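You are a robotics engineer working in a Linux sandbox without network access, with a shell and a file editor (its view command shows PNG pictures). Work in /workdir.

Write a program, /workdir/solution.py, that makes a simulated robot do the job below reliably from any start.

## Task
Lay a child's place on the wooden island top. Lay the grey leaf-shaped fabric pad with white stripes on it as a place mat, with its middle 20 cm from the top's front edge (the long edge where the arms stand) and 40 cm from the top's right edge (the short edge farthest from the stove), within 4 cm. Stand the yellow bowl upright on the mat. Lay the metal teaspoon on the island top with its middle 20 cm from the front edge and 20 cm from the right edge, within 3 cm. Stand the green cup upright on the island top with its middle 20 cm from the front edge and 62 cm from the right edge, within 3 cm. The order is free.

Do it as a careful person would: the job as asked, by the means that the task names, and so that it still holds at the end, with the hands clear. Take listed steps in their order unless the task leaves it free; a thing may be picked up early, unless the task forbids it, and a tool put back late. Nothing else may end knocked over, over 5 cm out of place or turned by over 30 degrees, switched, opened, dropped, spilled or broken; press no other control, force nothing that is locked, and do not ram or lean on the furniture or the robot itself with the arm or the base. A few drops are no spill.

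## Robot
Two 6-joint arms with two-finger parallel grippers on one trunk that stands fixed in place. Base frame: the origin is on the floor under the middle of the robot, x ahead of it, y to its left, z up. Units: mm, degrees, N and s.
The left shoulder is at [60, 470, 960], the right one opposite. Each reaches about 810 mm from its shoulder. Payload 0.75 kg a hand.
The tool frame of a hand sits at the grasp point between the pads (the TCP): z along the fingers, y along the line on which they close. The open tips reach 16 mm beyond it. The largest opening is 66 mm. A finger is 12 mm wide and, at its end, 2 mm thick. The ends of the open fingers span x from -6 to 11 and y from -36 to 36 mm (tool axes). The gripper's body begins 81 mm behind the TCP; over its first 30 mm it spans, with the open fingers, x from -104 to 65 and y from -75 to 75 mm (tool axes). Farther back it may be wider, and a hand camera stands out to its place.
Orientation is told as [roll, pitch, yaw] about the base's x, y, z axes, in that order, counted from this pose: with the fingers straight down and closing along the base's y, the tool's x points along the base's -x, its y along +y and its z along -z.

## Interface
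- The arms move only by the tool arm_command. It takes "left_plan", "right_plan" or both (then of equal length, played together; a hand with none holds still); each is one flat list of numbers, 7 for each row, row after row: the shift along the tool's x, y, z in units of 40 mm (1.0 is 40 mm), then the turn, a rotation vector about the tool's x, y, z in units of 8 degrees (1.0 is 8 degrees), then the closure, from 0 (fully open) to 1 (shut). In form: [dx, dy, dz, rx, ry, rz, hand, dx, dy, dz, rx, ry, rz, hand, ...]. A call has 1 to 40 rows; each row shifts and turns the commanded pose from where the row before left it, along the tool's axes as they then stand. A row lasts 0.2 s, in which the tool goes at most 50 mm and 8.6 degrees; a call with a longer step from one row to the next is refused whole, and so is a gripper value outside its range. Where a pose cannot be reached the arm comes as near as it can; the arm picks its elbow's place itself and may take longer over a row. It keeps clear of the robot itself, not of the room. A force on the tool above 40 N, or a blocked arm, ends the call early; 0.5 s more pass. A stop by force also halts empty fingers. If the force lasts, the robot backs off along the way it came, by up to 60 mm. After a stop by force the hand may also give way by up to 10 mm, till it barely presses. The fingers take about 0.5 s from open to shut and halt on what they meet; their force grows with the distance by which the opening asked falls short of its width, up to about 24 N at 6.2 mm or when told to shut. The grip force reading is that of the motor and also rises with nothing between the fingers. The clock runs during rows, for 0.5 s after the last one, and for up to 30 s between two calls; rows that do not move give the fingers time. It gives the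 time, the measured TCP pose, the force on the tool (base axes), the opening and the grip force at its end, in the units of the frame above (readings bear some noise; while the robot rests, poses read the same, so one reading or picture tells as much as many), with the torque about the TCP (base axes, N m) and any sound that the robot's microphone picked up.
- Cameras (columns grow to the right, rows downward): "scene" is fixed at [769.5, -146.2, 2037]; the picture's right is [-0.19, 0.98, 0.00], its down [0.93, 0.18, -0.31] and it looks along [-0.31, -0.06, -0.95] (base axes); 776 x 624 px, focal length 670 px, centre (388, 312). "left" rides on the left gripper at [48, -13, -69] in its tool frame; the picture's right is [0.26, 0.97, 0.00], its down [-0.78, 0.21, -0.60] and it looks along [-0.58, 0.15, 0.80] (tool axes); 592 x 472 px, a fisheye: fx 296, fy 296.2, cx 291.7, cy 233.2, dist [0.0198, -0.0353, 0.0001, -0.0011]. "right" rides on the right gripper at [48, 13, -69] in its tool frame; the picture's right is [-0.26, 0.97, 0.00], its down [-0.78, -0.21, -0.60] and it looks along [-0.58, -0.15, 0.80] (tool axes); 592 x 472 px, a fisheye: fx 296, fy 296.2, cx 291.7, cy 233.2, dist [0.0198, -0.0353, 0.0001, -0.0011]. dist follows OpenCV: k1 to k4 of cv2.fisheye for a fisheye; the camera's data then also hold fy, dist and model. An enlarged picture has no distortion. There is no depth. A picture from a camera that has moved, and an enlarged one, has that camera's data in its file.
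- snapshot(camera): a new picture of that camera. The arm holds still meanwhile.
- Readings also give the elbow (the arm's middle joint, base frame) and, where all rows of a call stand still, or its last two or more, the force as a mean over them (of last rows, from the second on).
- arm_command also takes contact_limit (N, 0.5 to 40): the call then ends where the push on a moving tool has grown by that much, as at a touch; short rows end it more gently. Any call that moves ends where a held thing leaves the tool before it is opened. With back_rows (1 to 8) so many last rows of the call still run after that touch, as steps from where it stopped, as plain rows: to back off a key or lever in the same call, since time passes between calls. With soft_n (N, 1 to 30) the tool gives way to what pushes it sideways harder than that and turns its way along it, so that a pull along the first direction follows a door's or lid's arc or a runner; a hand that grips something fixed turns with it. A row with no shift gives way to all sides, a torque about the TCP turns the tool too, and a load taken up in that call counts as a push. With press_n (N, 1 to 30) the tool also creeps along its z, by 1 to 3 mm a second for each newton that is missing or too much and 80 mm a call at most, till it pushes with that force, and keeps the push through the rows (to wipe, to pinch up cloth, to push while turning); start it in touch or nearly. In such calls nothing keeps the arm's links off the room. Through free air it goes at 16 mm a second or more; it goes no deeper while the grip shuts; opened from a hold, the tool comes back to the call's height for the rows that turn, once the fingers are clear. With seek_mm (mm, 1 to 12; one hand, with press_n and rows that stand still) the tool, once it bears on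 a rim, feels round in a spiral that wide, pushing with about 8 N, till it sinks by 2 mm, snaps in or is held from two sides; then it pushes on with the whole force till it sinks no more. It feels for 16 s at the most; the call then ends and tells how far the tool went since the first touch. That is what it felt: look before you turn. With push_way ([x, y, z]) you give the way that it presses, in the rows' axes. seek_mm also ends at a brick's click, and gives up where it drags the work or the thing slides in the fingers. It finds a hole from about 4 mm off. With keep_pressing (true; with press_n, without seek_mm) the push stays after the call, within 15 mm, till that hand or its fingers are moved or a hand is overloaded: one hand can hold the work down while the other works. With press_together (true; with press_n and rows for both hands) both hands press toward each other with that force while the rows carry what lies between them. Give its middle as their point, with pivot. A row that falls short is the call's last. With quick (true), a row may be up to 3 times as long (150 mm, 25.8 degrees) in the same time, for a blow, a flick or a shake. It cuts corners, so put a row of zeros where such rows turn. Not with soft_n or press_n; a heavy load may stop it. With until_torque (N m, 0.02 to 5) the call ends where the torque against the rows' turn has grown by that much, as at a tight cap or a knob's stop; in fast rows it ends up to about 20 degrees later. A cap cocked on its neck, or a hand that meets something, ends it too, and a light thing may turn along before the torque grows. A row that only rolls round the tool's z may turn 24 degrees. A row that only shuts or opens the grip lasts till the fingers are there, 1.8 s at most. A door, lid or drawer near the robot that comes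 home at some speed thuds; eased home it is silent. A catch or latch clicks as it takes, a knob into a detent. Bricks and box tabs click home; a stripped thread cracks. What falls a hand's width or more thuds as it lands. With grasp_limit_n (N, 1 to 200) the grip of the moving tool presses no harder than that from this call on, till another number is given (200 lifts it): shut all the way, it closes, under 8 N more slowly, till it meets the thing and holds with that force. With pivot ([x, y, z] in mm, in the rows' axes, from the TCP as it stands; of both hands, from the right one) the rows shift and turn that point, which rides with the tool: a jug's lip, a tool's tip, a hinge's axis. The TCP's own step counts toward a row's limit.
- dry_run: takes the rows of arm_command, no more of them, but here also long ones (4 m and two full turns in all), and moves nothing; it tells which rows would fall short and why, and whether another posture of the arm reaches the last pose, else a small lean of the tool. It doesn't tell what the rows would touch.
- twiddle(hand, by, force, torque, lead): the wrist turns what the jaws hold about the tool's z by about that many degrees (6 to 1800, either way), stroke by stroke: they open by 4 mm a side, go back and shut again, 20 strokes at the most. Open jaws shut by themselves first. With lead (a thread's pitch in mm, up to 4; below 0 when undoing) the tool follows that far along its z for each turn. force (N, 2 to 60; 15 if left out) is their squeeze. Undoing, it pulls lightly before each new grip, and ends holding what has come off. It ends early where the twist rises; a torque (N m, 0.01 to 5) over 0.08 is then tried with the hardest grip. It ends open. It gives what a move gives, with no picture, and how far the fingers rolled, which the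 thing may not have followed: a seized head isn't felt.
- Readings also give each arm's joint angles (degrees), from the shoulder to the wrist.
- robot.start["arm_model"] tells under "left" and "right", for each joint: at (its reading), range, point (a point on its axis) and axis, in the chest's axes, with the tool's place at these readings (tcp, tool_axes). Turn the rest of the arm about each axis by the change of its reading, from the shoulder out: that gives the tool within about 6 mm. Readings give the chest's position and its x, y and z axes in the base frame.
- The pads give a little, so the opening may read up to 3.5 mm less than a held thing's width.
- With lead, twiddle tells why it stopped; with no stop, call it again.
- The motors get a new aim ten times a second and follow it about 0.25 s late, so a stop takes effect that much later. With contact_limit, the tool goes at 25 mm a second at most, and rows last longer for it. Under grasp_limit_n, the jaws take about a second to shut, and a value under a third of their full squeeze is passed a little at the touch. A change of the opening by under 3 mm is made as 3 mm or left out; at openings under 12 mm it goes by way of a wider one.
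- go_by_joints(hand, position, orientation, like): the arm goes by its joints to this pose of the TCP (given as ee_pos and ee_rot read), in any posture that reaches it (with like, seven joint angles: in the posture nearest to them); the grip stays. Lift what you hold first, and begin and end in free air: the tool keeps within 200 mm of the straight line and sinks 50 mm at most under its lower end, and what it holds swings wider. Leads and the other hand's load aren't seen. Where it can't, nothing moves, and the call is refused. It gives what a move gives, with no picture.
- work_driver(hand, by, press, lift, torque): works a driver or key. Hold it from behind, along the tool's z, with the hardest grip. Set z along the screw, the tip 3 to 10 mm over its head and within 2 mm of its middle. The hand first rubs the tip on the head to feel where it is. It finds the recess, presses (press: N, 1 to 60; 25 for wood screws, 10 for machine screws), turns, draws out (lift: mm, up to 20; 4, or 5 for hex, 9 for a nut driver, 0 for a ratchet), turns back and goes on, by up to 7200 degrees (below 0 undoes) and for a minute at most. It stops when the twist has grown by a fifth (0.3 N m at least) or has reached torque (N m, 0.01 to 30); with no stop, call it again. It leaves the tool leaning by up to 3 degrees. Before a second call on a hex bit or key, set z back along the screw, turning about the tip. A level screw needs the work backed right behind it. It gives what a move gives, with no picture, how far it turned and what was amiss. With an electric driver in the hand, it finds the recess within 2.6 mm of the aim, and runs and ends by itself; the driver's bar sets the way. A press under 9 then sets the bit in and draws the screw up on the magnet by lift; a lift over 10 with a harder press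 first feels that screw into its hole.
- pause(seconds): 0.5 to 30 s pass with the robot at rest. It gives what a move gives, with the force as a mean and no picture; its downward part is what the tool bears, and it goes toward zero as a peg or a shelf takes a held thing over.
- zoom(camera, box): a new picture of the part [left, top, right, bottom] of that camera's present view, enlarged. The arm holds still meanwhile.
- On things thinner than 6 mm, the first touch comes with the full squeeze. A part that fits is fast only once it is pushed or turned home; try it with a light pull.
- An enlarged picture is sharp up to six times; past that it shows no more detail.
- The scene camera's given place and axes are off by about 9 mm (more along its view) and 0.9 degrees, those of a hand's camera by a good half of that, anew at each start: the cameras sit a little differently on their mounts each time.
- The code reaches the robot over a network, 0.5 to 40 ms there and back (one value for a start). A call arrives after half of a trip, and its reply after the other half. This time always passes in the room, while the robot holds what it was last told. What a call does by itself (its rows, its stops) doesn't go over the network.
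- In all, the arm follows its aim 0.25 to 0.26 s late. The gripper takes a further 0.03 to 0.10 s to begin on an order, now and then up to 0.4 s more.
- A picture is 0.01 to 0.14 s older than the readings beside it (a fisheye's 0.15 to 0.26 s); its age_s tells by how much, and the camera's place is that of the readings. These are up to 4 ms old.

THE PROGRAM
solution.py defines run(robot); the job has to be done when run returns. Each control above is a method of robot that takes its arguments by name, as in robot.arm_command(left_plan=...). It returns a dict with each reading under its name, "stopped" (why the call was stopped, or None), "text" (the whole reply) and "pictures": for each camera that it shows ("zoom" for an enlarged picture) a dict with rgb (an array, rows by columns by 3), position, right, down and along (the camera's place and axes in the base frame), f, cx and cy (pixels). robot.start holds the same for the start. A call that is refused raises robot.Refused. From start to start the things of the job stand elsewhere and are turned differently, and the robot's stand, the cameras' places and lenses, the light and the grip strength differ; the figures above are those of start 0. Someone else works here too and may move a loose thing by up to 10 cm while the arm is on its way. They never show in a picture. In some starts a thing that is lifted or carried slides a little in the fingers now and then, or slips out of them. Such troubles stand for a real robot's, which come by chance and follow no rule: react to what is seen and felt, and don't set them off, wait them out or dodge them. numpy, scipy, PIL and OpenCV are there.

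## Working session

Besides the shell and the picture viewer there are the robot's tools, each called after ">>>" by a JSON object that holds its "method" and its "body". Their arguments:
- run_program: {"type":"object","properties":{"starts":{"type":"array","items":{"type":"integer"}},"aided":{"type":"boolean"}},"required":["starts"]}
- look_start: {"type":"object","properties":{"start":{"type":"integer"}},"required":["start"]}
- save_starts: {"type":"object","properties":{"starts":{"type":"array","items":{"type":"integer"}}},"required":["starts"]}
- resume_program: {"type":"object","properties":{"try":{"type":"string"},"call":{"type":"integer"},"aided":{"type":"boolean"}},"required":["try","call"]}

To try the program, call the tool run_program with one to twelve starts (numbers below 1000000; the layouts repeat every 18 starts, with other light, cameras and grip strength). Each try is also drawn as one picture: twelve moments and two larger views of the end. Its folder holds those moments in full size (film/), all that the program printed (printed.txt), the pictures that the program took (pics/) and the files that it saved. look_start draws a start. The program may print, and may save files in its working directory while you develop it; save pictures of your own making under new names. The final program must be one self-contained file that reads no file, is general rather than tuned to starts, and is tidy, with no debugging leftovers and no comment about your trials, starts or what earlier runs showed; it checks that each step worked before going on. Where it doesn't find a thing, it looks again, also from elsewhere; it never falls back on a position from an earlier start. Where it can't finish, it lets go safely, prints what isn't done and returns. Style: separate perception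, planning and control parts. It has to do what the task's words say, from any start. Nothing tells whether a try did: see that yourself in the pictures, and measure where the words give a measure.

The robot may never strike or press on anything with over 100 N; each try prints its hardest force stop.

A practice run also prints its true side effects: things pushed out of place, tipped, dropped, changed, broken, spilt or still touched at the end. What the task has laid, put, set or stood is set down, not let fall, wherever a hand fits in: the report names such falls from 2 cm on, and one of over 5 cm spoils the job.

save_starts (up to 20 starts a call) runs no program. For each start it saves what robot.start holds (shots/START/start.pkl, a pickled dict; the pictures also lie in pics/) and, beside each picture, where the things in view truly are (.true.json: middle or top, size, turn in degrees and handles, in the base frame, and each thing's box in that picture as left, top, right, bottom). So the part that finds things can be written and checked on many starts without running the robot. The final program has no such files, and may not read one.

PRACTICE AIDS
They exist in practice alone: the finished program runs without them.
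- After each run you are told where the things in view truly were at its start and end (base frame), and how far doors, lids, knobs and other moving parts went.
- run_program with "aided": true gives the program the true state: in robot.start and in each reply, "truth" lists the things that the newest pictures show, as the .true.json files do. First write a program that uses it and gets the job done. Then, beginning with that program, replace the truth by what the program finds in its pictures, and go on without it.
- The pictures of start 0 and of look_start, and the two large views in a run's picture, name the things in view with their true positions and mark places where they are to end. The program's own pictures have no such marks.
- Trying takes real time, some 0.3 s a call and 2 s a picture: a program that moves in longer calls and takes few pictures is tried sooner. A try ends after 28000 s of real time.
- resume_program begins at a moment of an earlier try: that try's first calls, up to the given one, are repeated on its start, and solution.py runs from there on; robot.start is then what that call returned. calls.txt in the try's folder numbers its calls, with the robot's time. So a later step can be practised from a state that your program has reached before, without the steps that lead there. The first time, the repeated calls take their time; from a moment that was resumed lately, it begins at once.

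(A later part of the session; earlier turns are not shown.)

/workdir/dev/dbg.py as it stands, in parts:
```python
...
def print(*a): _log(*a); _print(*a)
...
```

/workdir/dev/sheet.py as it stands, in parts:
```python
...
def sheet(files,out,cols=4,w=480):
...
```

```bash
cd /workdir && python3 - <<'E'
import numpy as np,glob,sys
R={555:((510,-40),(461,-40),(449,-48),(449,-237),(455,179)),561:((510,-40),(456,-36),(438,-47),(455,-246),(454,179)),
513:((510,-40),(466,-35),(453,-30),(460,-238),(454,189)),505:((560,-40),(516,-36),(507,-41),(490,-238),(503,169)),
531:((510,-40),(455,-40),(443,-49),(462,-246),(451,174)),507:((510,-40),(457,-35),(443,-36),(450,-248),(452,184)),
41:((560,-40),(514,-37),(507,-53),(504,-234),(511,184)),53:((510,-40),(460,-38),(442,-48),(462,-247),(453,178)),
516:((510,-40),(461,-40),(450,-37),(457,-244),(453,179)),589:((560,-90),(514,-89),(497,-87),(497,-287),(496,125)),
202:((510,10),(462,13),(448,6),(441,-191),(452,231)),209:((510,-90),(466,-93),(433,-92),(444,-284),(452,131))}
E=[]
for k,v in R.items():
    t,m,b,s,c=map(np.array,v); e=[np.hypot(*x) for x in (m-t-(-60,0),b-m,s-t-(-60,-200),c-t-(-60,220))]; E.append(e); print(k,np.round(e))
print('max mat, bowl-on-mat, spoon, cup',np.round(np.max(E,0)))
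sys.path.insert(0,'dev'); from sheet import sheet; import cv2
ims=[]
for k in R:
    im=cv2.imread(sorted(glob.glob(f'runs/026_start{k}/pics/*_scene.png'))[-1]); cv2.putText(im,str(k),(10,45),0,1.5,(0,0,255),3); ims.append(im)
sheet(ims,'tmp/s.png',4,480)
E
ls runs/026_start589/pics | grep png | tr '\n' ' '
```

```text
555 [11. 14.  3.  5.]
561 [ 7. 21.  8.  4.]
513 [17. 14. 10. 10.]
505 [16. 10. 10. 11.]
531 [ 5. 15. 13.  6.]
507 [ 9. 14.  8.  4.]
41 [14. 17.  7. 12.]
53 [10. 21. 14.  4.]
516 [11. 11.  8.  3.]
589 [14. 17.  4.  6.]
202 [12. 16.  9.  2.]
209 [16. 33.  8.  2.]
max mat, bowl-on-mat, spoon, cup [17. 33. 14. 12.]
000_left.png 000_right.png 000_scene.png 004_scene.png 007_right.png 009_right.png 023_scene.png 026_right.png 028_right.png 031_right.png 062_scene.png 065_left.png 067_left.png 069_left.png 075_left.png 078_left.png 080_left.png 082_left.png 084_left.png 086_left.png 089_left.png 091_left.png 103_scene.png 105_right.png 108_right.png 110_right.png 115_right.png 118_right.png 120_right.png 122_right.png 124_right.png 126_right.png 129_right.png 131_right.png 142_scene.png 144_left.png 146_left.png 149_left.png 154_left.png 156_left.png 158_left.png 161_left.png 163_left.png 165_left.png 167_left.png 169_left.png 180_scene.png 
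```

View /workdir/tmp/s.png

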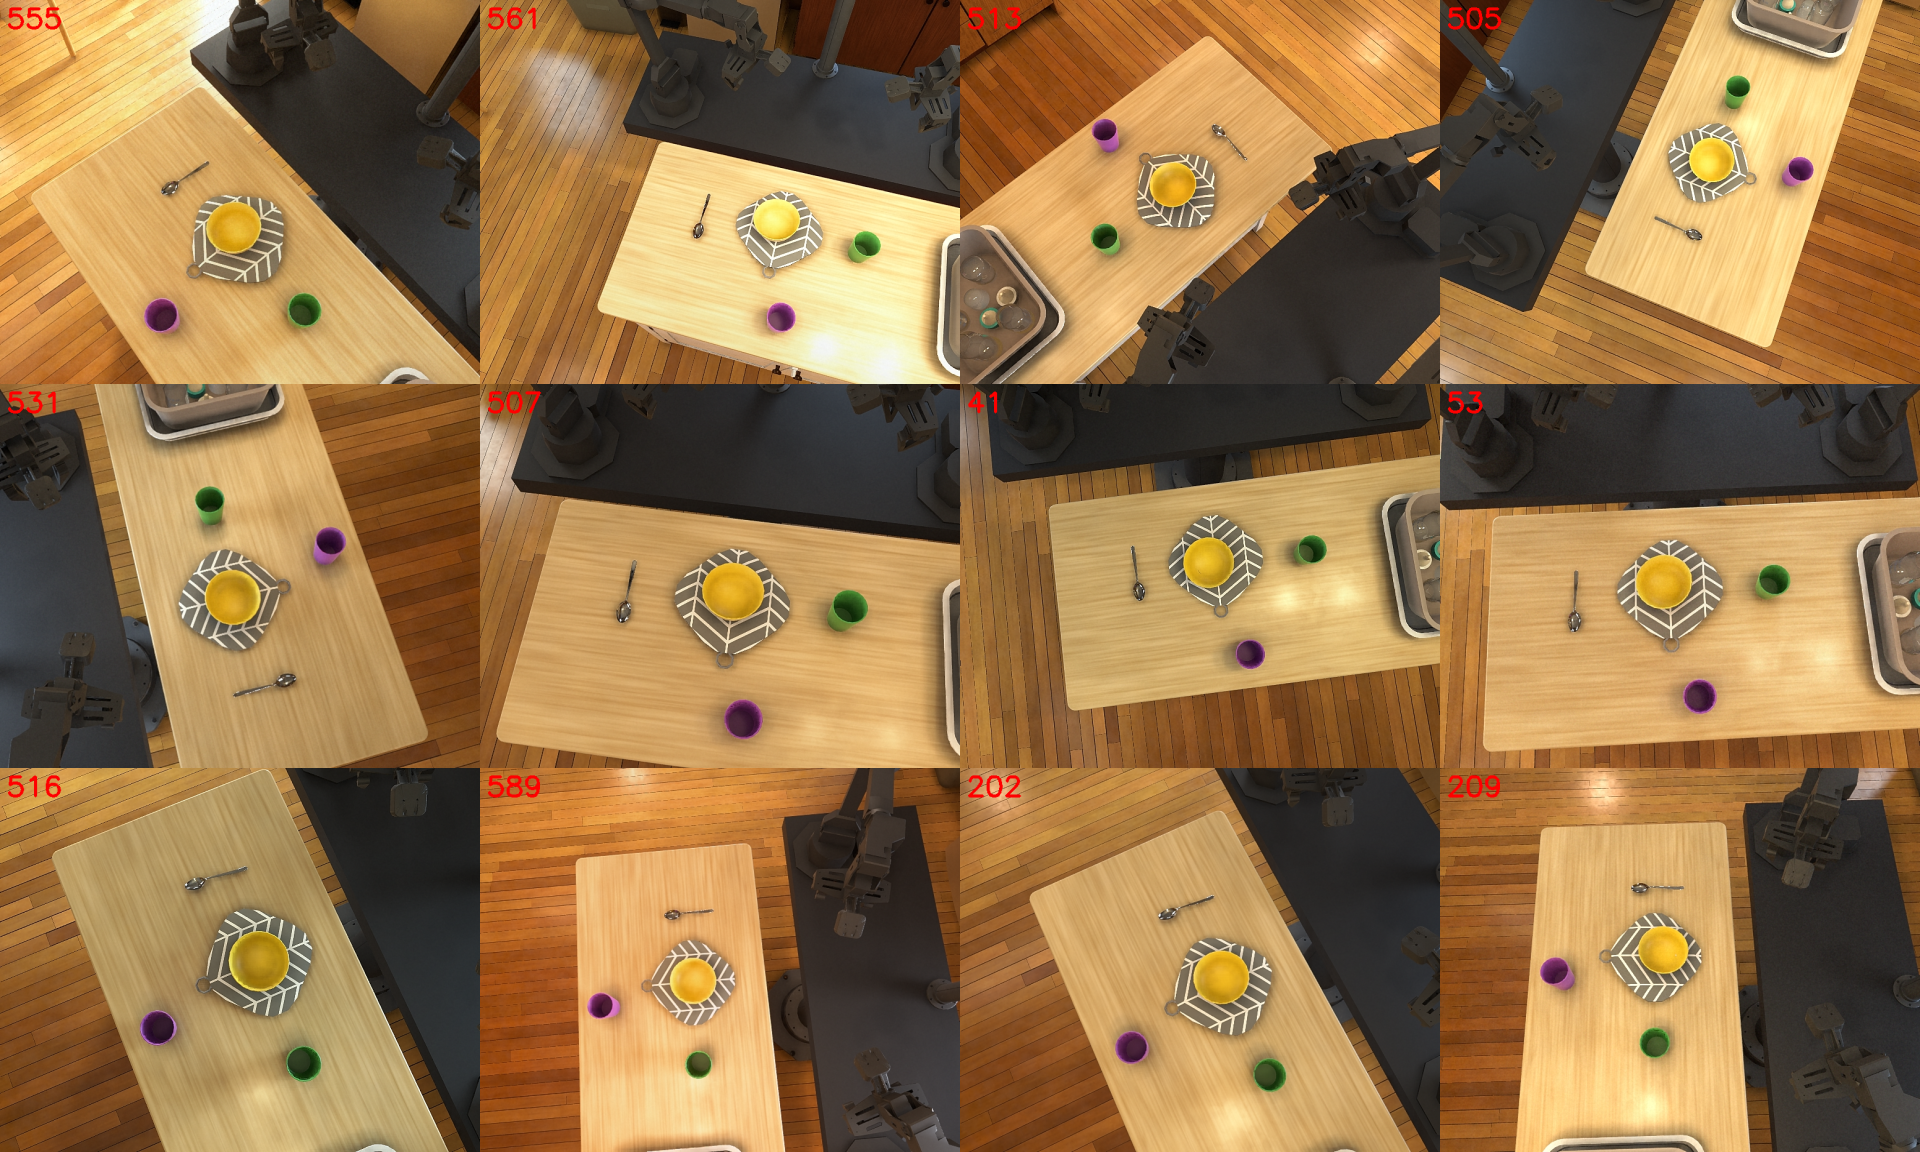

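View /workdir/runs/026_start589/film.png

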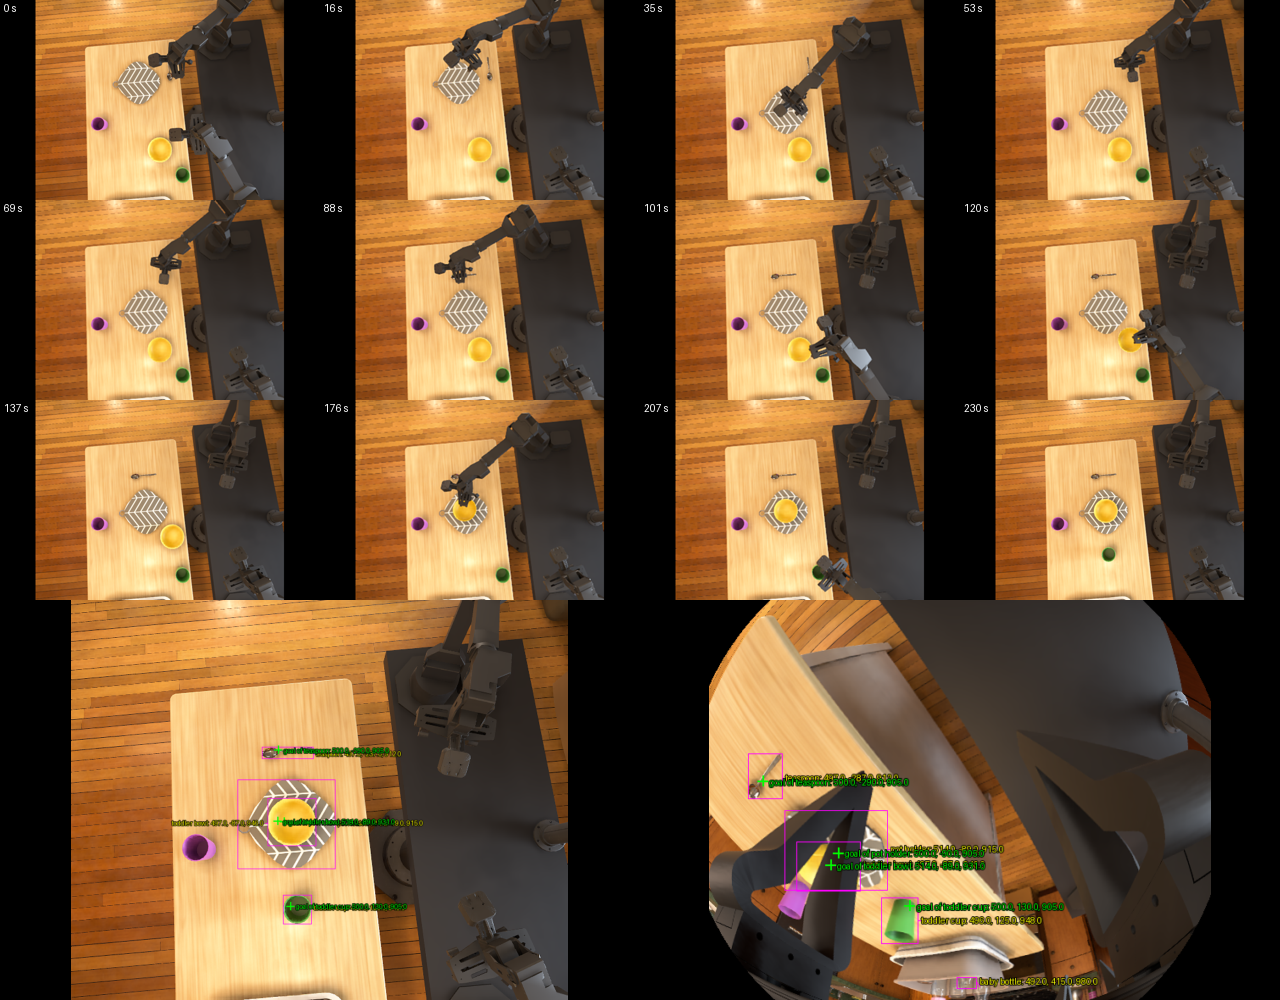

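View /workdir/runs/026_start41/film.png

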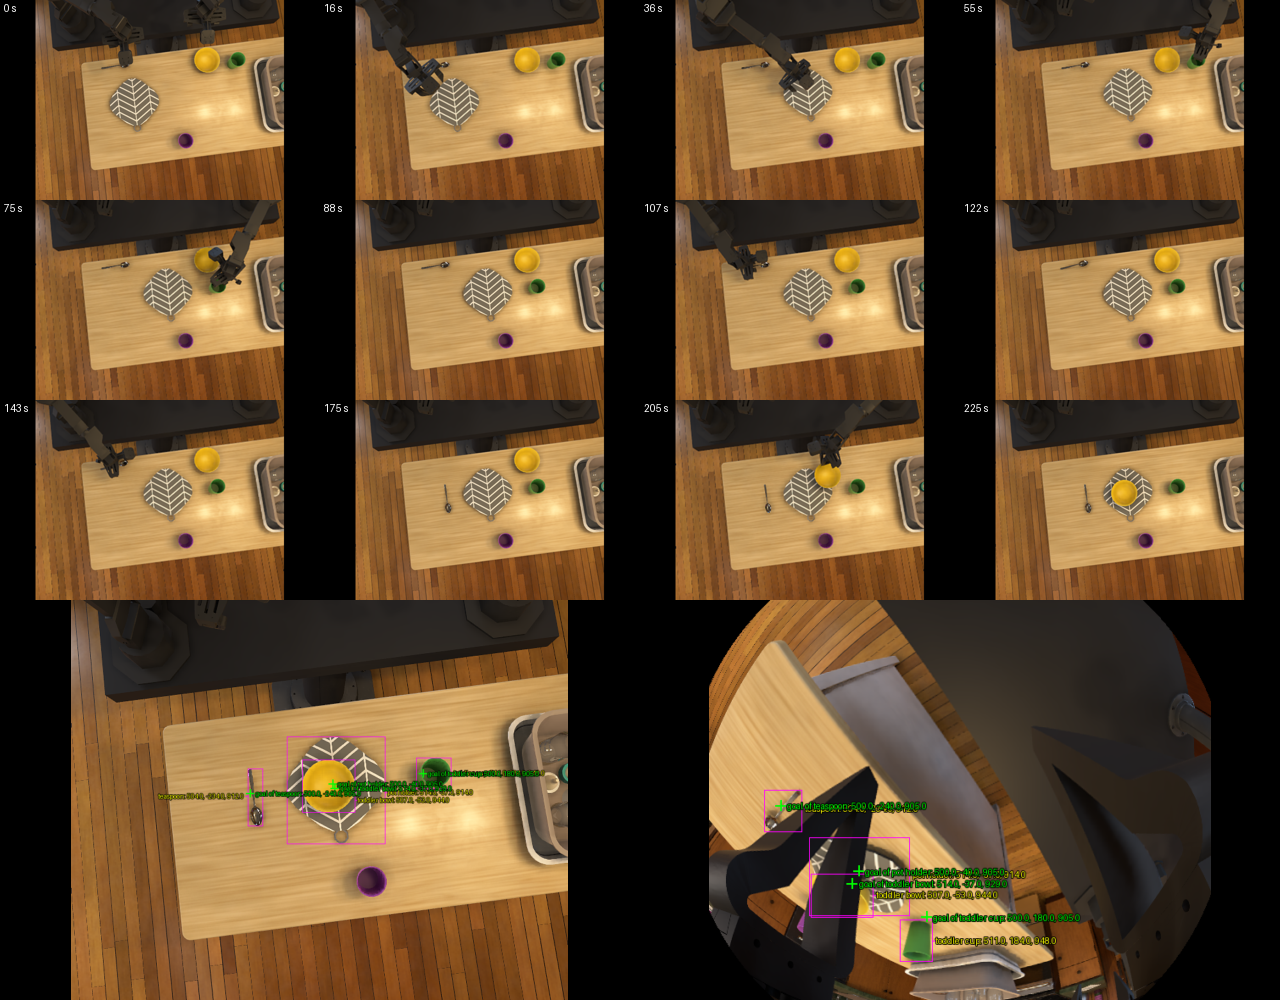

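>>> {"method": "run_program", "body": {"starts": [360,4322,9006,12355,54008,100000,333338,700018,8191,65537,424242,999331]}}

```text
start 360: the program ran to its end; ended at 239 s after 153 calls; force stops 0; side effects: none; picture: runs/027_start360/film.png
truly, at the start (base frame, mm): pot holder middle [540.0, -250.0, 914.0], turned 90.0 degrees; island top top [560.0, -90.0, 905.0], turned 90.0 degrees; toddler bowl middle [385.0, 109.0, 928.0], turned 81.0 degrees; teaspoon middle [365.0, -296.0, 912.0], turned 90.0 degrees; toddler cup middle [365.0, 236.0, 948.0], turned -44.0 degrees
truly, at the end (base frame, mm): pot holder middle [518.0, -86.0, 914.0], turned 88.0 degrees; island top top [560.0, -90.0, 905.0], turned 90.0 degrees; toddler bowl middle [505.0, -92.0, 945.0], turned 94.0 degrees; teaspoon middle [495.0, -293.0, 912.0], turned 0.0 degrees; toddler cup middle [499.0, 128.0, 948.0], turned -36.0 degrees; baby bottle middle [492.0, 415.0, 980.0], turned -30.0 degrees
Done: the mat is 6 mm from its goal.
Done: the bowl is 8 mm from its goal.
Done: the cup is 3 mm from its goal.
Done: the spoon is 5 mm from its goal.

start 4322: the program ran to its end; ended at 233 s after 153 calls; force stops 0; side effects: none; picture: runs/027_start4322/film.png
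truly, at the start (base frame, mm): pot holder middle [490.0, -250.0, 914.0], turned 90.0 degrees; island top top [510.0, -90.0, 905.0], turned 90.0 degrees; toddler bowl middle [464.0, 144.0, 928.0], turned -66.0 degrees; teaspoon middle [332.0, -355.0, 912.0], turned 90.0 degrees; toddler cup middle [296.0, 247.0, 948.0], turned 140.0 degrees; baby bottle middle [442.0, 415.0, 980.0], turned -30.0 degrees; toddler cup middle [680.0, -40.0, 948.0], turned 90.0 degrees
truly, at the end (base frame, mm): pot holder middle [462.0, -89.0, 915.0], turned 89.0 degrees; island top top [510.0, -90.0, 905.0], turned 90.0 degrees; toddler bowl middle [432.0, -86.0, 944.0], turned -38.0 degrees; teaspoon middle [444.0, -287.0, 912.0], turned -2.0 degrees; toddler cup middle [460.0, 130.0, 948.0], turned 147.0 degrees; baby bottle middle [442.0, 415.0, 980.0], turned -30.0 degrees; baby bottle middle [440.0, 510.0, 1000.0], turned -150.0 degrees
Done: the mat is 2 mm from its goal.
Done: the bowl is 19 mm from its goal.
Done: the cup is 7 mm from its goal.
Done: the spoon is 6 mm from its goal.

start 9006: the program ran to its end; ended at 233 s after 149 calls; force stops 0; side effects: none; picture: runs/027_start9006/film.png
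truly, at the start (base frame, mm): pot holder middle [491.0, -199.0, 914.0], turned 90.0 degrees; island top top [510.0, -40.0, 905.0], turned 90.0 degrees; toddler bowl middle [403.0, 168.0, 928.0], turned -1.0 degrees; teaspoon middle [324.0, -379.0, 912.0], turned 90.0 degrees; toddler cup middle [433.0, 281.0, 948.0], turned -16.0 degrees; toddler cup middle [680.0, 10.0, 948.0], turned 90.0 degrees; baby bottle middle [442.0, 465.0, 980.0], turned -30.0 degrees
truly, at the end (base frame, mm): pot holder middle [454.0, -40.0, 915.0], turned 90.0 degrees; island top top [510.0, -40.0, 905.0], turned 90.0 degrees; toddler bowl middle [425.0, -51.0, 944.0], turned -69.0 degrees; teaspoon middle [447.0, -244.0, 912.0], turned 0.0 degrees; toddler cup middle [454.0, 176.0, 948.0], turned -63.0 degrees; baby bottle middle [442.0, 465.0, 980.0], turned -30.0 degrees
Done: the mat is 9 mm from its goal.
Done: the bowl is 21 mm from its goal.
Done: the cup is 4 mm from its goal.
Done: the spoon is 4 mm from its goal.

start 12355: the program ran to its end; ended at 314 s after 196 calls; force stops 0; side effects: none; picture: runs/027_start12355/film.png
truly, at the start (base frame, mm): pot holder middle [540.0, -200.0, 914.0], turned 90.0 degrees; island top top [560.0, -40.0, 905.0], turned 90.0 degrees; toddler bowl middle [390.0, 150.0, 928.0], turned 90.0 degrees; teaspoon middle [348.0, -270.0, 912.0], turned 90.0 degrees; toddler cup middle [454.0, 269.0, 948.0], turned -163.0 degrees; baby bottle middle [492.0, 465.0, 980.0], turned -30.0 degrees
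truly, at the end (base frame, mm): pot holder middle [505.0, -34.0, 914.0], turned 89.0 degrees; island top top [560.0, -40.0, 905.0], turned 90.0 degrees; toddler bowl middle [504.0, -38.0, 945.0], turned 85.0 degrees; teaspoon middle [497.0, -241.0, 912.0], turned 1.0 degrees; toddler cup middle [503.0, 177.0, 948.0], turned -88.0 degrees
Starting over with the bowl: the bowl isn't where it was.
Starting over with the spoon: the spoon isn't where it was.
Done: the mat is 9 mm from its goal.
Done: the bowl is 17 mm from its goal.
Done: the cup is 4 mm from its goal.
Done: the spoon is 2 mm from its goal.

start 54008: the program ran to its end; ended at 205 s after 125 calls; force stops 0; side effects: none; picture: runs/027_start54008/film.png
truly, at the start (base frame, mm): pot holder middle [490.0, -150.0, 914.0], turned 90.0 degrees; island top top [510.0, 10.0, 905.0], turned 90.0 degrees; toddler bowl middle [386.0, 217.0, 928.0], turned 170.0 degrees; teaspoon middle [313.0, -318.0, 912.0], turned 90.0 degrees; toddler cup middle [351.0, 343.0, 948.0], turned 52.0 degrees; baby bottle middle [442.0, 515.0, 980.0], turned -30.0 degrees; toddler cup middle [680.0, 60.0, 948.0], turned 90.0 degrees; bottle teat ring middle [513.0, 508.0, 940.0], turned 90.0 degrees
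truly, at the end (base frame, mm): pot holder middle [462.0, 18.0, 915.0], turned 89.0 degrees; island top top [510.0, 10.0, 905.0], turned 90.0 degrees; toddler bowl middle [445.0, 12.0, 945.0], turned 158.0 degrees; teaspoon middle [451.0, -193.0, 912.0], turned 2.0 degrees; toddler cup middle [443.0, 227.0, 948.0], turned 70.0 degrees
Starting over with the cup: the cup isn't where it was.
Done: the mat is 4 mm from its goal.
Done: the bowl is 9 mm from its goal.
Done: the cup is 8 mm from its goal.
Done: the spoon is 5 mm from its goal.

start 100000: the program ran to its end; ended at 196 s after 125 calls; force stops 0; side effects: none; picture: runs/027_start100000/film.png
truly, at the start (base frame, mm): pot holder middle [490.0, -150.0, 914.0], turned 90.0 degrees; island top top [510.0, 10.0, 905.0], turned 90.0 degrees; toddler bowl middle [340.0, 200.0, 928.0], turned 90.0 degrees; teaspoon middle [301.0, -265.0, 912.0], turned 90.0 degrees; toddler cup middle [314.0, 330.0, 948.0], turned -165.0 degrees; baby bottle middle [442.0, 515.0, 980.0], turned -30.0 degrees; toddler cup middle [680.0, 60.0, 948.0], turned 90.0 degrees
truly, at the end (base frame, mm): pot holder middle [459.0, 15.0, 914.0], turned 89.0 degrees; island top top [510.0, 10.0, 905.0], turned 90.0 degrees; toddler bowl middle [445.0, 9.0, 945.0], turned 71.0 degrees; teaspoon middle [442.0, -189.0, 912.0], turned 0.0 degrees; toddler cup middle [454.0, 233.0, 948.0], turned -156.0 degrees; baby bottle middle [442.0, 515.0, 980.0], turned -30.0 degrees
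Starting over with the bowl: the bowl isn't where it was.
Done: the mat is 4 mm from its goal.
Done: the bowl is 7 mm from its goal.
Done: the cup is 5 mm from its goal.
Done: the spoon is 7 mm from its goal.

start 333338: the program ran to its end; ended at 280 s after 184 calls; force stops 0; side effects: none; picture: runs/027_start333338/film.png
truly, at the start (base frame, mm): pot holder middle [540.0, -200.0, 914.0], turned 90.0 degrees; island top top [560.0, -40.0, 905.0], turned 90.0 degrees; toddler bowl middle [397.0, 180.0, 928.0], turned -52.0 degrees; teaspoon middle [342.0, -237.0, 912.0], turned 90.0 degrees; toddler cup middle [549.0, 237.0, 948.0], turned 159.0 degrees
truly, at the end (base frame, mm): pot holder middle [508.0, -33.0, 914.0], turned 91.0 degrees; island top top [560.0, -40.0, 905.0], turned 90.0 degrees; toddler bowl middle [497.0, -45.0, 945.0], turned -58.0 degrees; teaspoon middle [499.0, -243.0, 912.0], turned 2.0 degrees; toddler cup middle [505.0, 172.0, 948.0], turned 172.0 degrees; baby bottle middle [492.0, 465.0, 980.0], turned -30.0 degrees
Done: the mat is 9 mm from its goal.
Done: the bowl is 9 mm from its goal.
Done: the cup is 6 mm from its goal.
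Done: the spoon is 4 mm from its goal.

start 700018: the program ran to its end; ended at 199 s after 125 calls; force stops 0; side effects: none; picture: runs/027_start700018/film.png
truly, at the start (base frame, mm): pot holder middle [490.0, -150.0, 914.0], turned 90.0 degrees; island top top [510.0, 10.0, 905.0], turned 90.0 degrees; toddler bowl middle [391.0, 210.0, 928.0], turned 5.0 degrees; teaspoon middle [282.0, -210.0, 912.0], turned 90.0 degrees; toddler cup middle [405.0, 334.0, 948.0], turned 3.0 degrees; toddler cup middle [680.0, 60.0, 948.0], turned 90.0 degrees
truly, at the end (base frame, mm): pot holder middle [465.0, 18.0, 914.0], turned 90.0 degrees; island top top [510.0, 10.0, 905.0], turned 90.0 degrees; toddler bowl middle [462.0, 24.0, 945.0], turned -10.0 degrees; teaspoon middle [445.0, -188.0, 912.0], turned -4.0 degrees; toddler cup middle [449.0, 226.0, 948.0], turned -5.0 degrees
Starting over with the cup: the cup isn't where it was.
Done: the mat is 7 mm from its goal.
Done: the bowl is 13 mm from its goal.
Done: the cup is 4 mm from its goal.
Done: the spoon is 4 mm from its goal.

start 8191: the program ran to its end; ended at 286 s after 178 calls; force stops 0; side effects: none; picture: runs/027_start8191/film.png
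truly, at the start (base frame, mm): pot holder middle [540.0, -200.0, 914.0], turned 90.0 degrees; island top top [560.0, -40.0, 905.0], turned 90.0 degrees; toddler bowl middle [476.0, 158.0, 928.0], turned 173.0 degrees; teaspoon middle [332.0, -256.0, 912.0], turned 90.0 degrees; toddler cup middle [529.0, 298.0, 948.0], turned 29.0 degrees; baby bottle middle [492.0, 465.0, 980.0], turned -30.0 degrees
truly, at the end (base frame, mm): pot holder middle [518.0, -36.0, 914.0], turned 88.0 degrees; island top top [560.0, -40.0, 905.0], turned 90.0 degrees; toddler bowl middle [503.0, -31.0, 946.0], turned -176.0 degrees; teaspoon middle [493.0, -236.0, 912.0], turned -2.0 degrees; toddler cup middle [512.0, 180.0, 948.0], turned 8.0 degrees; baby bottle middle [492.0, 465.0, 980.0], turned -30.0 degrees
Starting over with the spoon: the spoon isn't where it was.
Starting over with the bowl: the bowl isn't where it was.
Starting over with the cup: the cup isn't where it was.
Done: the mat is 7 mm from its goal.
Done: the bowl is 11 mm from its goal.
Done: the cup is 10 mm from its goal.
Done: the spoon is 6 mm from its goal.

start 65537: the program ran to its end; ended at 229 s after 148 calls; force stops 0; side effects: none; picture: runs/027_start65537/film.png
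truly, at the start (base frame, mm): pot holder middle [490.0, -200.0, 914.0], turned 90.0 degrees; island top top [510.0, -40.0, 905.0], turned 90.0 degrees; toddler bowl middle [361.0, 161.0, 928.0], turned -74.0 degrees; teaspoon middle [284.0, -167.0, 912.0], turned 90.0 degrees; toddler cup middle [353.0, 295.0, 948.0], turned -170.0 degrees; toddler cup middle [680.0, 10.0, 948.0], turned 90.0 degrees
truly, at the end (base frame, mm): pot holder middle [459.0, -41.0, 914.0], turned 91.0 degrees; island top top [510.0, -40.0, 905.0], turned 90.0 degrees; toddler bowl middle [451.0, -48.0, 945.0], turned -142.0 degrees; teaspoon middle [449.0, -243.0, 912.0], turned -1.0 degrees; toddler cup middle [456.0, 176.0, 948.0], turned 143.0 degrees; baby bottle middle [442.0, 465.0, 980.0], turned -30.0 degrees
Done: the mat is 6 mm from its goal.
Done: the bowl is 12 mm from its goal.
Done: the cup is 3 mm from its goal.
Done: the spoon is 2 mm from its goal.

start 424242: the program ran to its end; ended at 232 s after 152 calls; force stops 0; side effects: none; picture: runs/027_start424242/film.png
truly, at the start (base frame, mm): pot holder middle [540.0, -250.0, 914.0], turned 90.0 degrees; island top top [560.0, -90.0, 905.0], turned 90.0 degrees; toddler bowl middle [385.0, 109.0, 928.0], turned 81.0 degrees; teaspoon middle [365.0, -296.0, 912.0], turned 90.0 degrees; toddler cup middle [365.0, 236.0, 948.0], turned -44.0 degrees; baby bottle middle [492.0, 415.0, 980.0], turned -30.0 degrees
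truly, at the end (base frame, mm): pot holder middle [519.0, -92.0, 914.0], turned 87.0 degrees; toddler bowl middle [510.0, -89.0, 946.0], turned 83.0 degrees; teaspoon middle [494.0, -288.0, 912.0], turned 1.0 degrees; toddler cup middle [501.0, 130.0, 948.0], turned -39.0 degrees; baby bottle middle [492.0, 415.0, 980.0], turned -30.0 degrees
Done: the mat is 5 mm from its goal.
Done: the bowl is 7 mm from its goal.
Done: the cup is 3 mm from its goal.
Done: the spoon is 5 mm from its goal.

start 999331: the program ran to its end; ended at 303 s after 182 calls; force stops 0; side effects: none; picture: runs/027_start999331/film.png
truly, at the start (base frame, mm): pot holder middle [541.0, -199.0, 914.0], turned 90.0 degrees; island top top [560.0, -40.0, 905.0], turned 90.0 degrees; toddler bowl middle [390.0, 150.0, 928.0], turned 90.0 degrees; teaspoon middle [348.0, -270.0, 912.0], turned 90.0 degrees; toddler cup middle [454.0, 269.0, 948.0], turned -163.0 degrees; baby bottle middle [492.0, 465.0, 980.0], turned -30.0 degrees
truly, at the end (base frame, mm): pot holder middle [507.0, -32.0, 914.0], turned 90.0 degrees; island top top [560.0, -40.0, 905.0], turned 90.0 degrees; toddler bowl middle [505.0, -37.0, 945.0], turned 81.0 degrees; teaspoon middle [509.0, -246.0, 912.0], turned -3.0 degrees; toddler cup middle [515.0, 172.0, 948.0], turned 174.0 degrees; baby bottle middle [492.0, 465.0, 980.0], turned -30.0 degrees
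Done: the mat is 11 mm from its goal.
Done: the bowl is 16 mm from its goal.
Done: the cup is 14 mm from its goal.
Done: the spoon is 17 mm from its goal.
```

```bash
cd /workdir && python3 - <<'E'
import numpy as np,glob,sys
R={360:((560,-90),(518,-86),(505,-92),(495,-293),(499,128)),4322:((510,-90),(462,-89),(432,-86),(444,-287),(460,130)),
9006:((510,-40),(454,-40),(425,-51),(447,-244),(454,176)),12355:((560,-40),(505,-34),(504,-38),(497,-241),(503,177)),
54008:((510,10),(462,18),(445,12),(451,-193),(443,227)),100000:((510,10),(459,15),(445,9),(442,-189),(454,233)),
333338:((560,-40),(508,-33),(497,-45),(499,-243),(505,172)),700018:((510,10),(465,18),(462,24),(445,-188),(449,226)),
8191:((560,-40),(518,-36),(503,-31),(493,-236),(512,180)),65537:((510,-40),(459,-41),(451,-48),(449,-243),(456,176)),
424242:((560,-90),(519,-92),(510,-89),(494,-288),(501,130)),999331:((560,-40),(507,-32),(505,-37),(509,-246),(515,172))}
E=[]
for k,v in R.items():
    t,m,b,s,c=map(np.array,v); e=[np.hypot(*x) for x in (m-t-(-60,0),b-m,s-t-(-60,-200),c-t-(-60,220))]; E.append(e); print(k,np.round(e))
print('max mat, bowl-on-mat, spoon, cup',np.round(np.max(E,0)))
sys.path.insert(0,'dev'); from sheet import sheet; import cv2
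ims=[]
for k in R:
    im=cv2.imread(sorted(glob.glob(f'runs/027_start{k}/pics/*_scene.png'))[-1]); cv2.putText(im,str(k),(10,45),0,1.5,(0,0,255),3); ims.append(im)
sheet(ims,'tmp/s.png',4,480)
E
md5sum solution.py dev/final_v3.py runs/026_start555/solution.py runs/027_start999331/solution.py; grep -l "Starting over" runs/02[67]_*/printed.txt | wc -l; grep -l "isn't where" runs/02[67]_*/printed.txt | wc -l; cat runs/02[67]_*/printed.txt | grep -v '^Done' | sort | uniq -c
```

```text
360 [18. 14.  6.  2.]
4322 [12. 30.  7. 10.]
9006 [ 4. 31.  5.  6.]
12355 [8. 4. 3. 4.]
54008 [14. 18.  3.  8.]
100000 [10. 15.  8.  5.]
333338 [11. 16.  3.  9.]
700018 [17.  7.  5.  4.]
8191 [18. 16.  8. 12.]
65537 [ 9. 11.  3.  7.]
424242 [19.  9.  6.  1.]
999331 [11.  5. 11. 17.]
max mat, bowl-on-mat, spoon, cup [19. 31. 11. 17.]
5c689cd15f90ee43a84604dd9dd6d730  solution.py
5c689cd15f90ee43a84604dd9dd6d730  dev/final_v3.py
5c689cd15f90ee43a84604dd9dd6d730  runs/026_start555/solution.py
5c689cd15f90ee43a84604dd9dd6d730  runs/027_start999331/solution.py
8
7
      4 Starting over with the bowl: the bowl isn't where it was.
      4 Starting over with the cup: the cup isn't where it was.
      1 Starting over with the spoon: the right arm stopped (stopped in row 9 (right hand): the held thing left the tool; the commanded pose is now the measured one).
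      2 Starting over with the spoon: the spoon isn't where it was.
```

View /workdir/tmp/s.png

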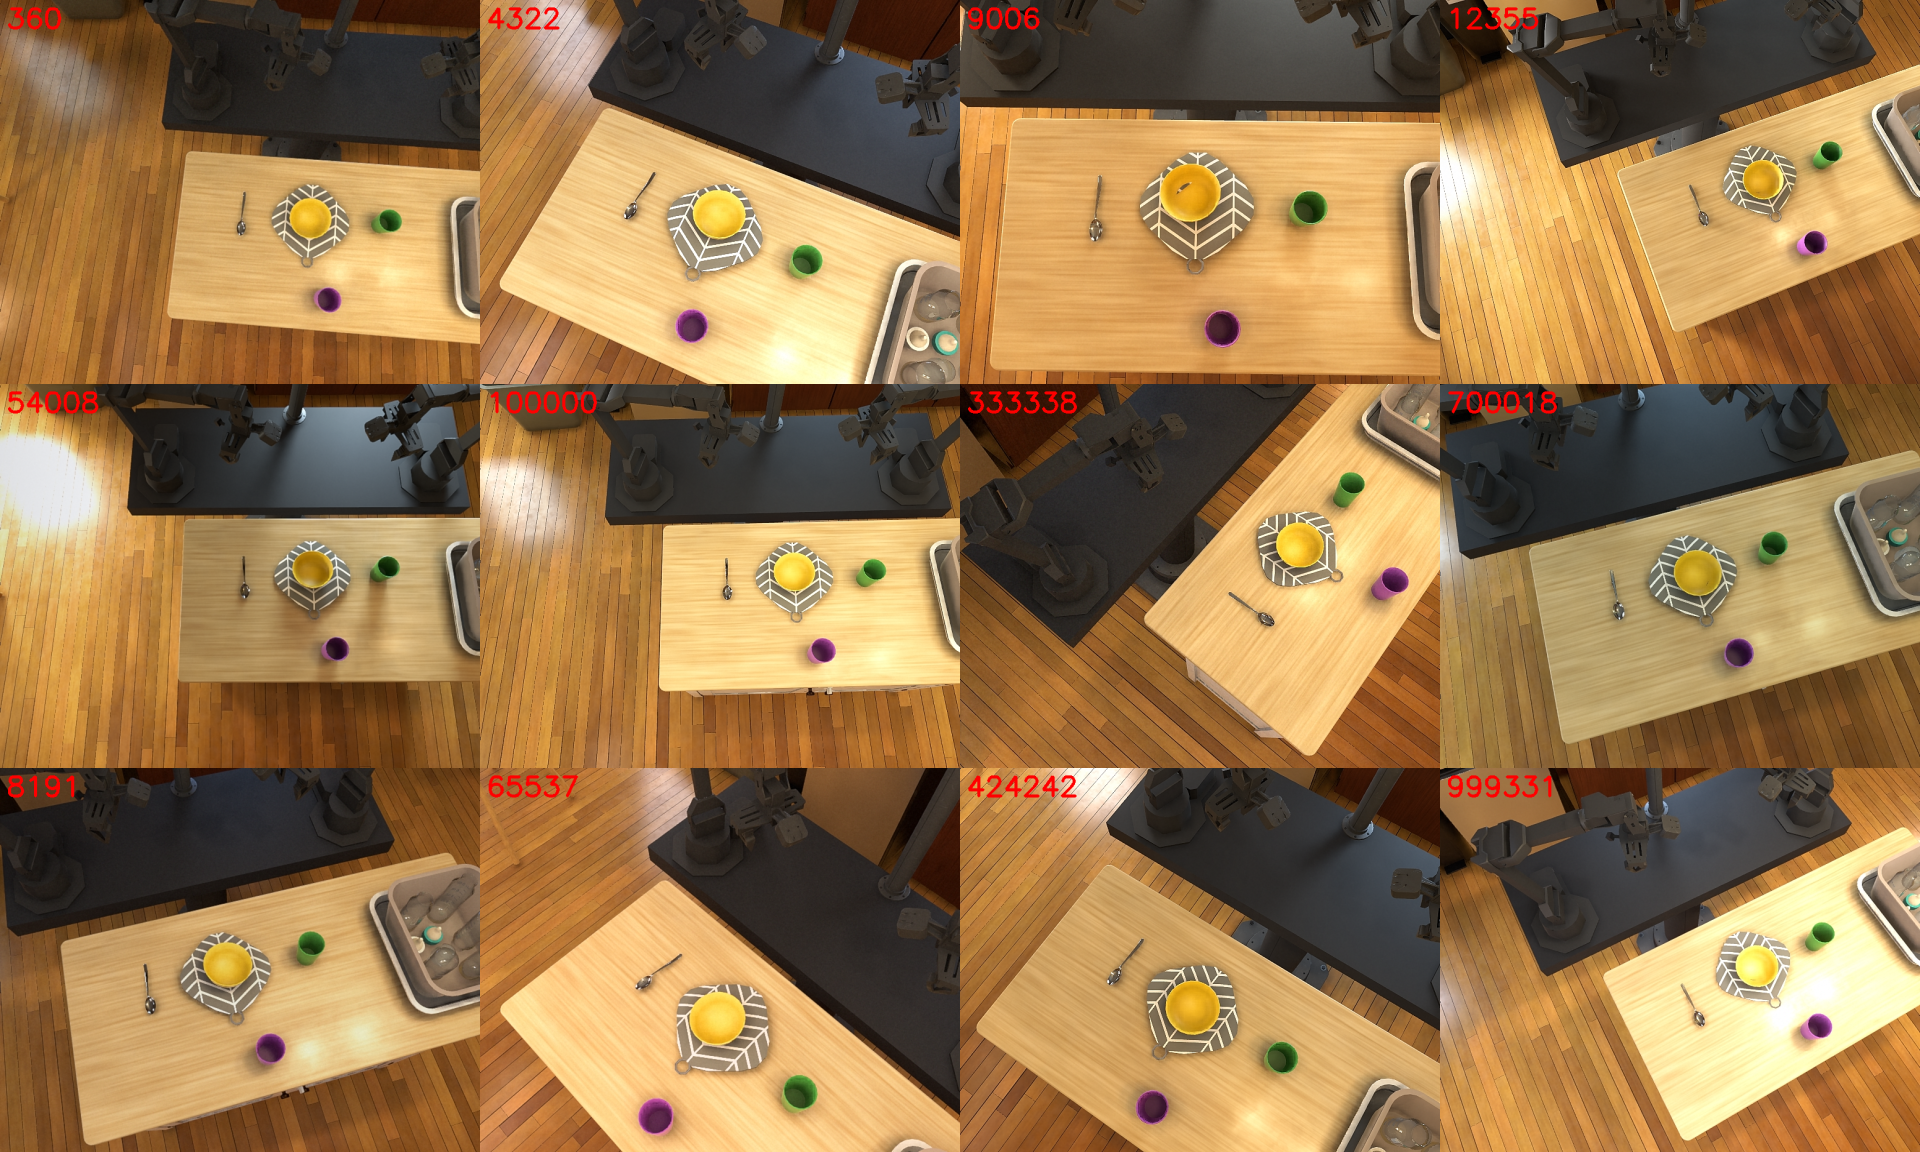

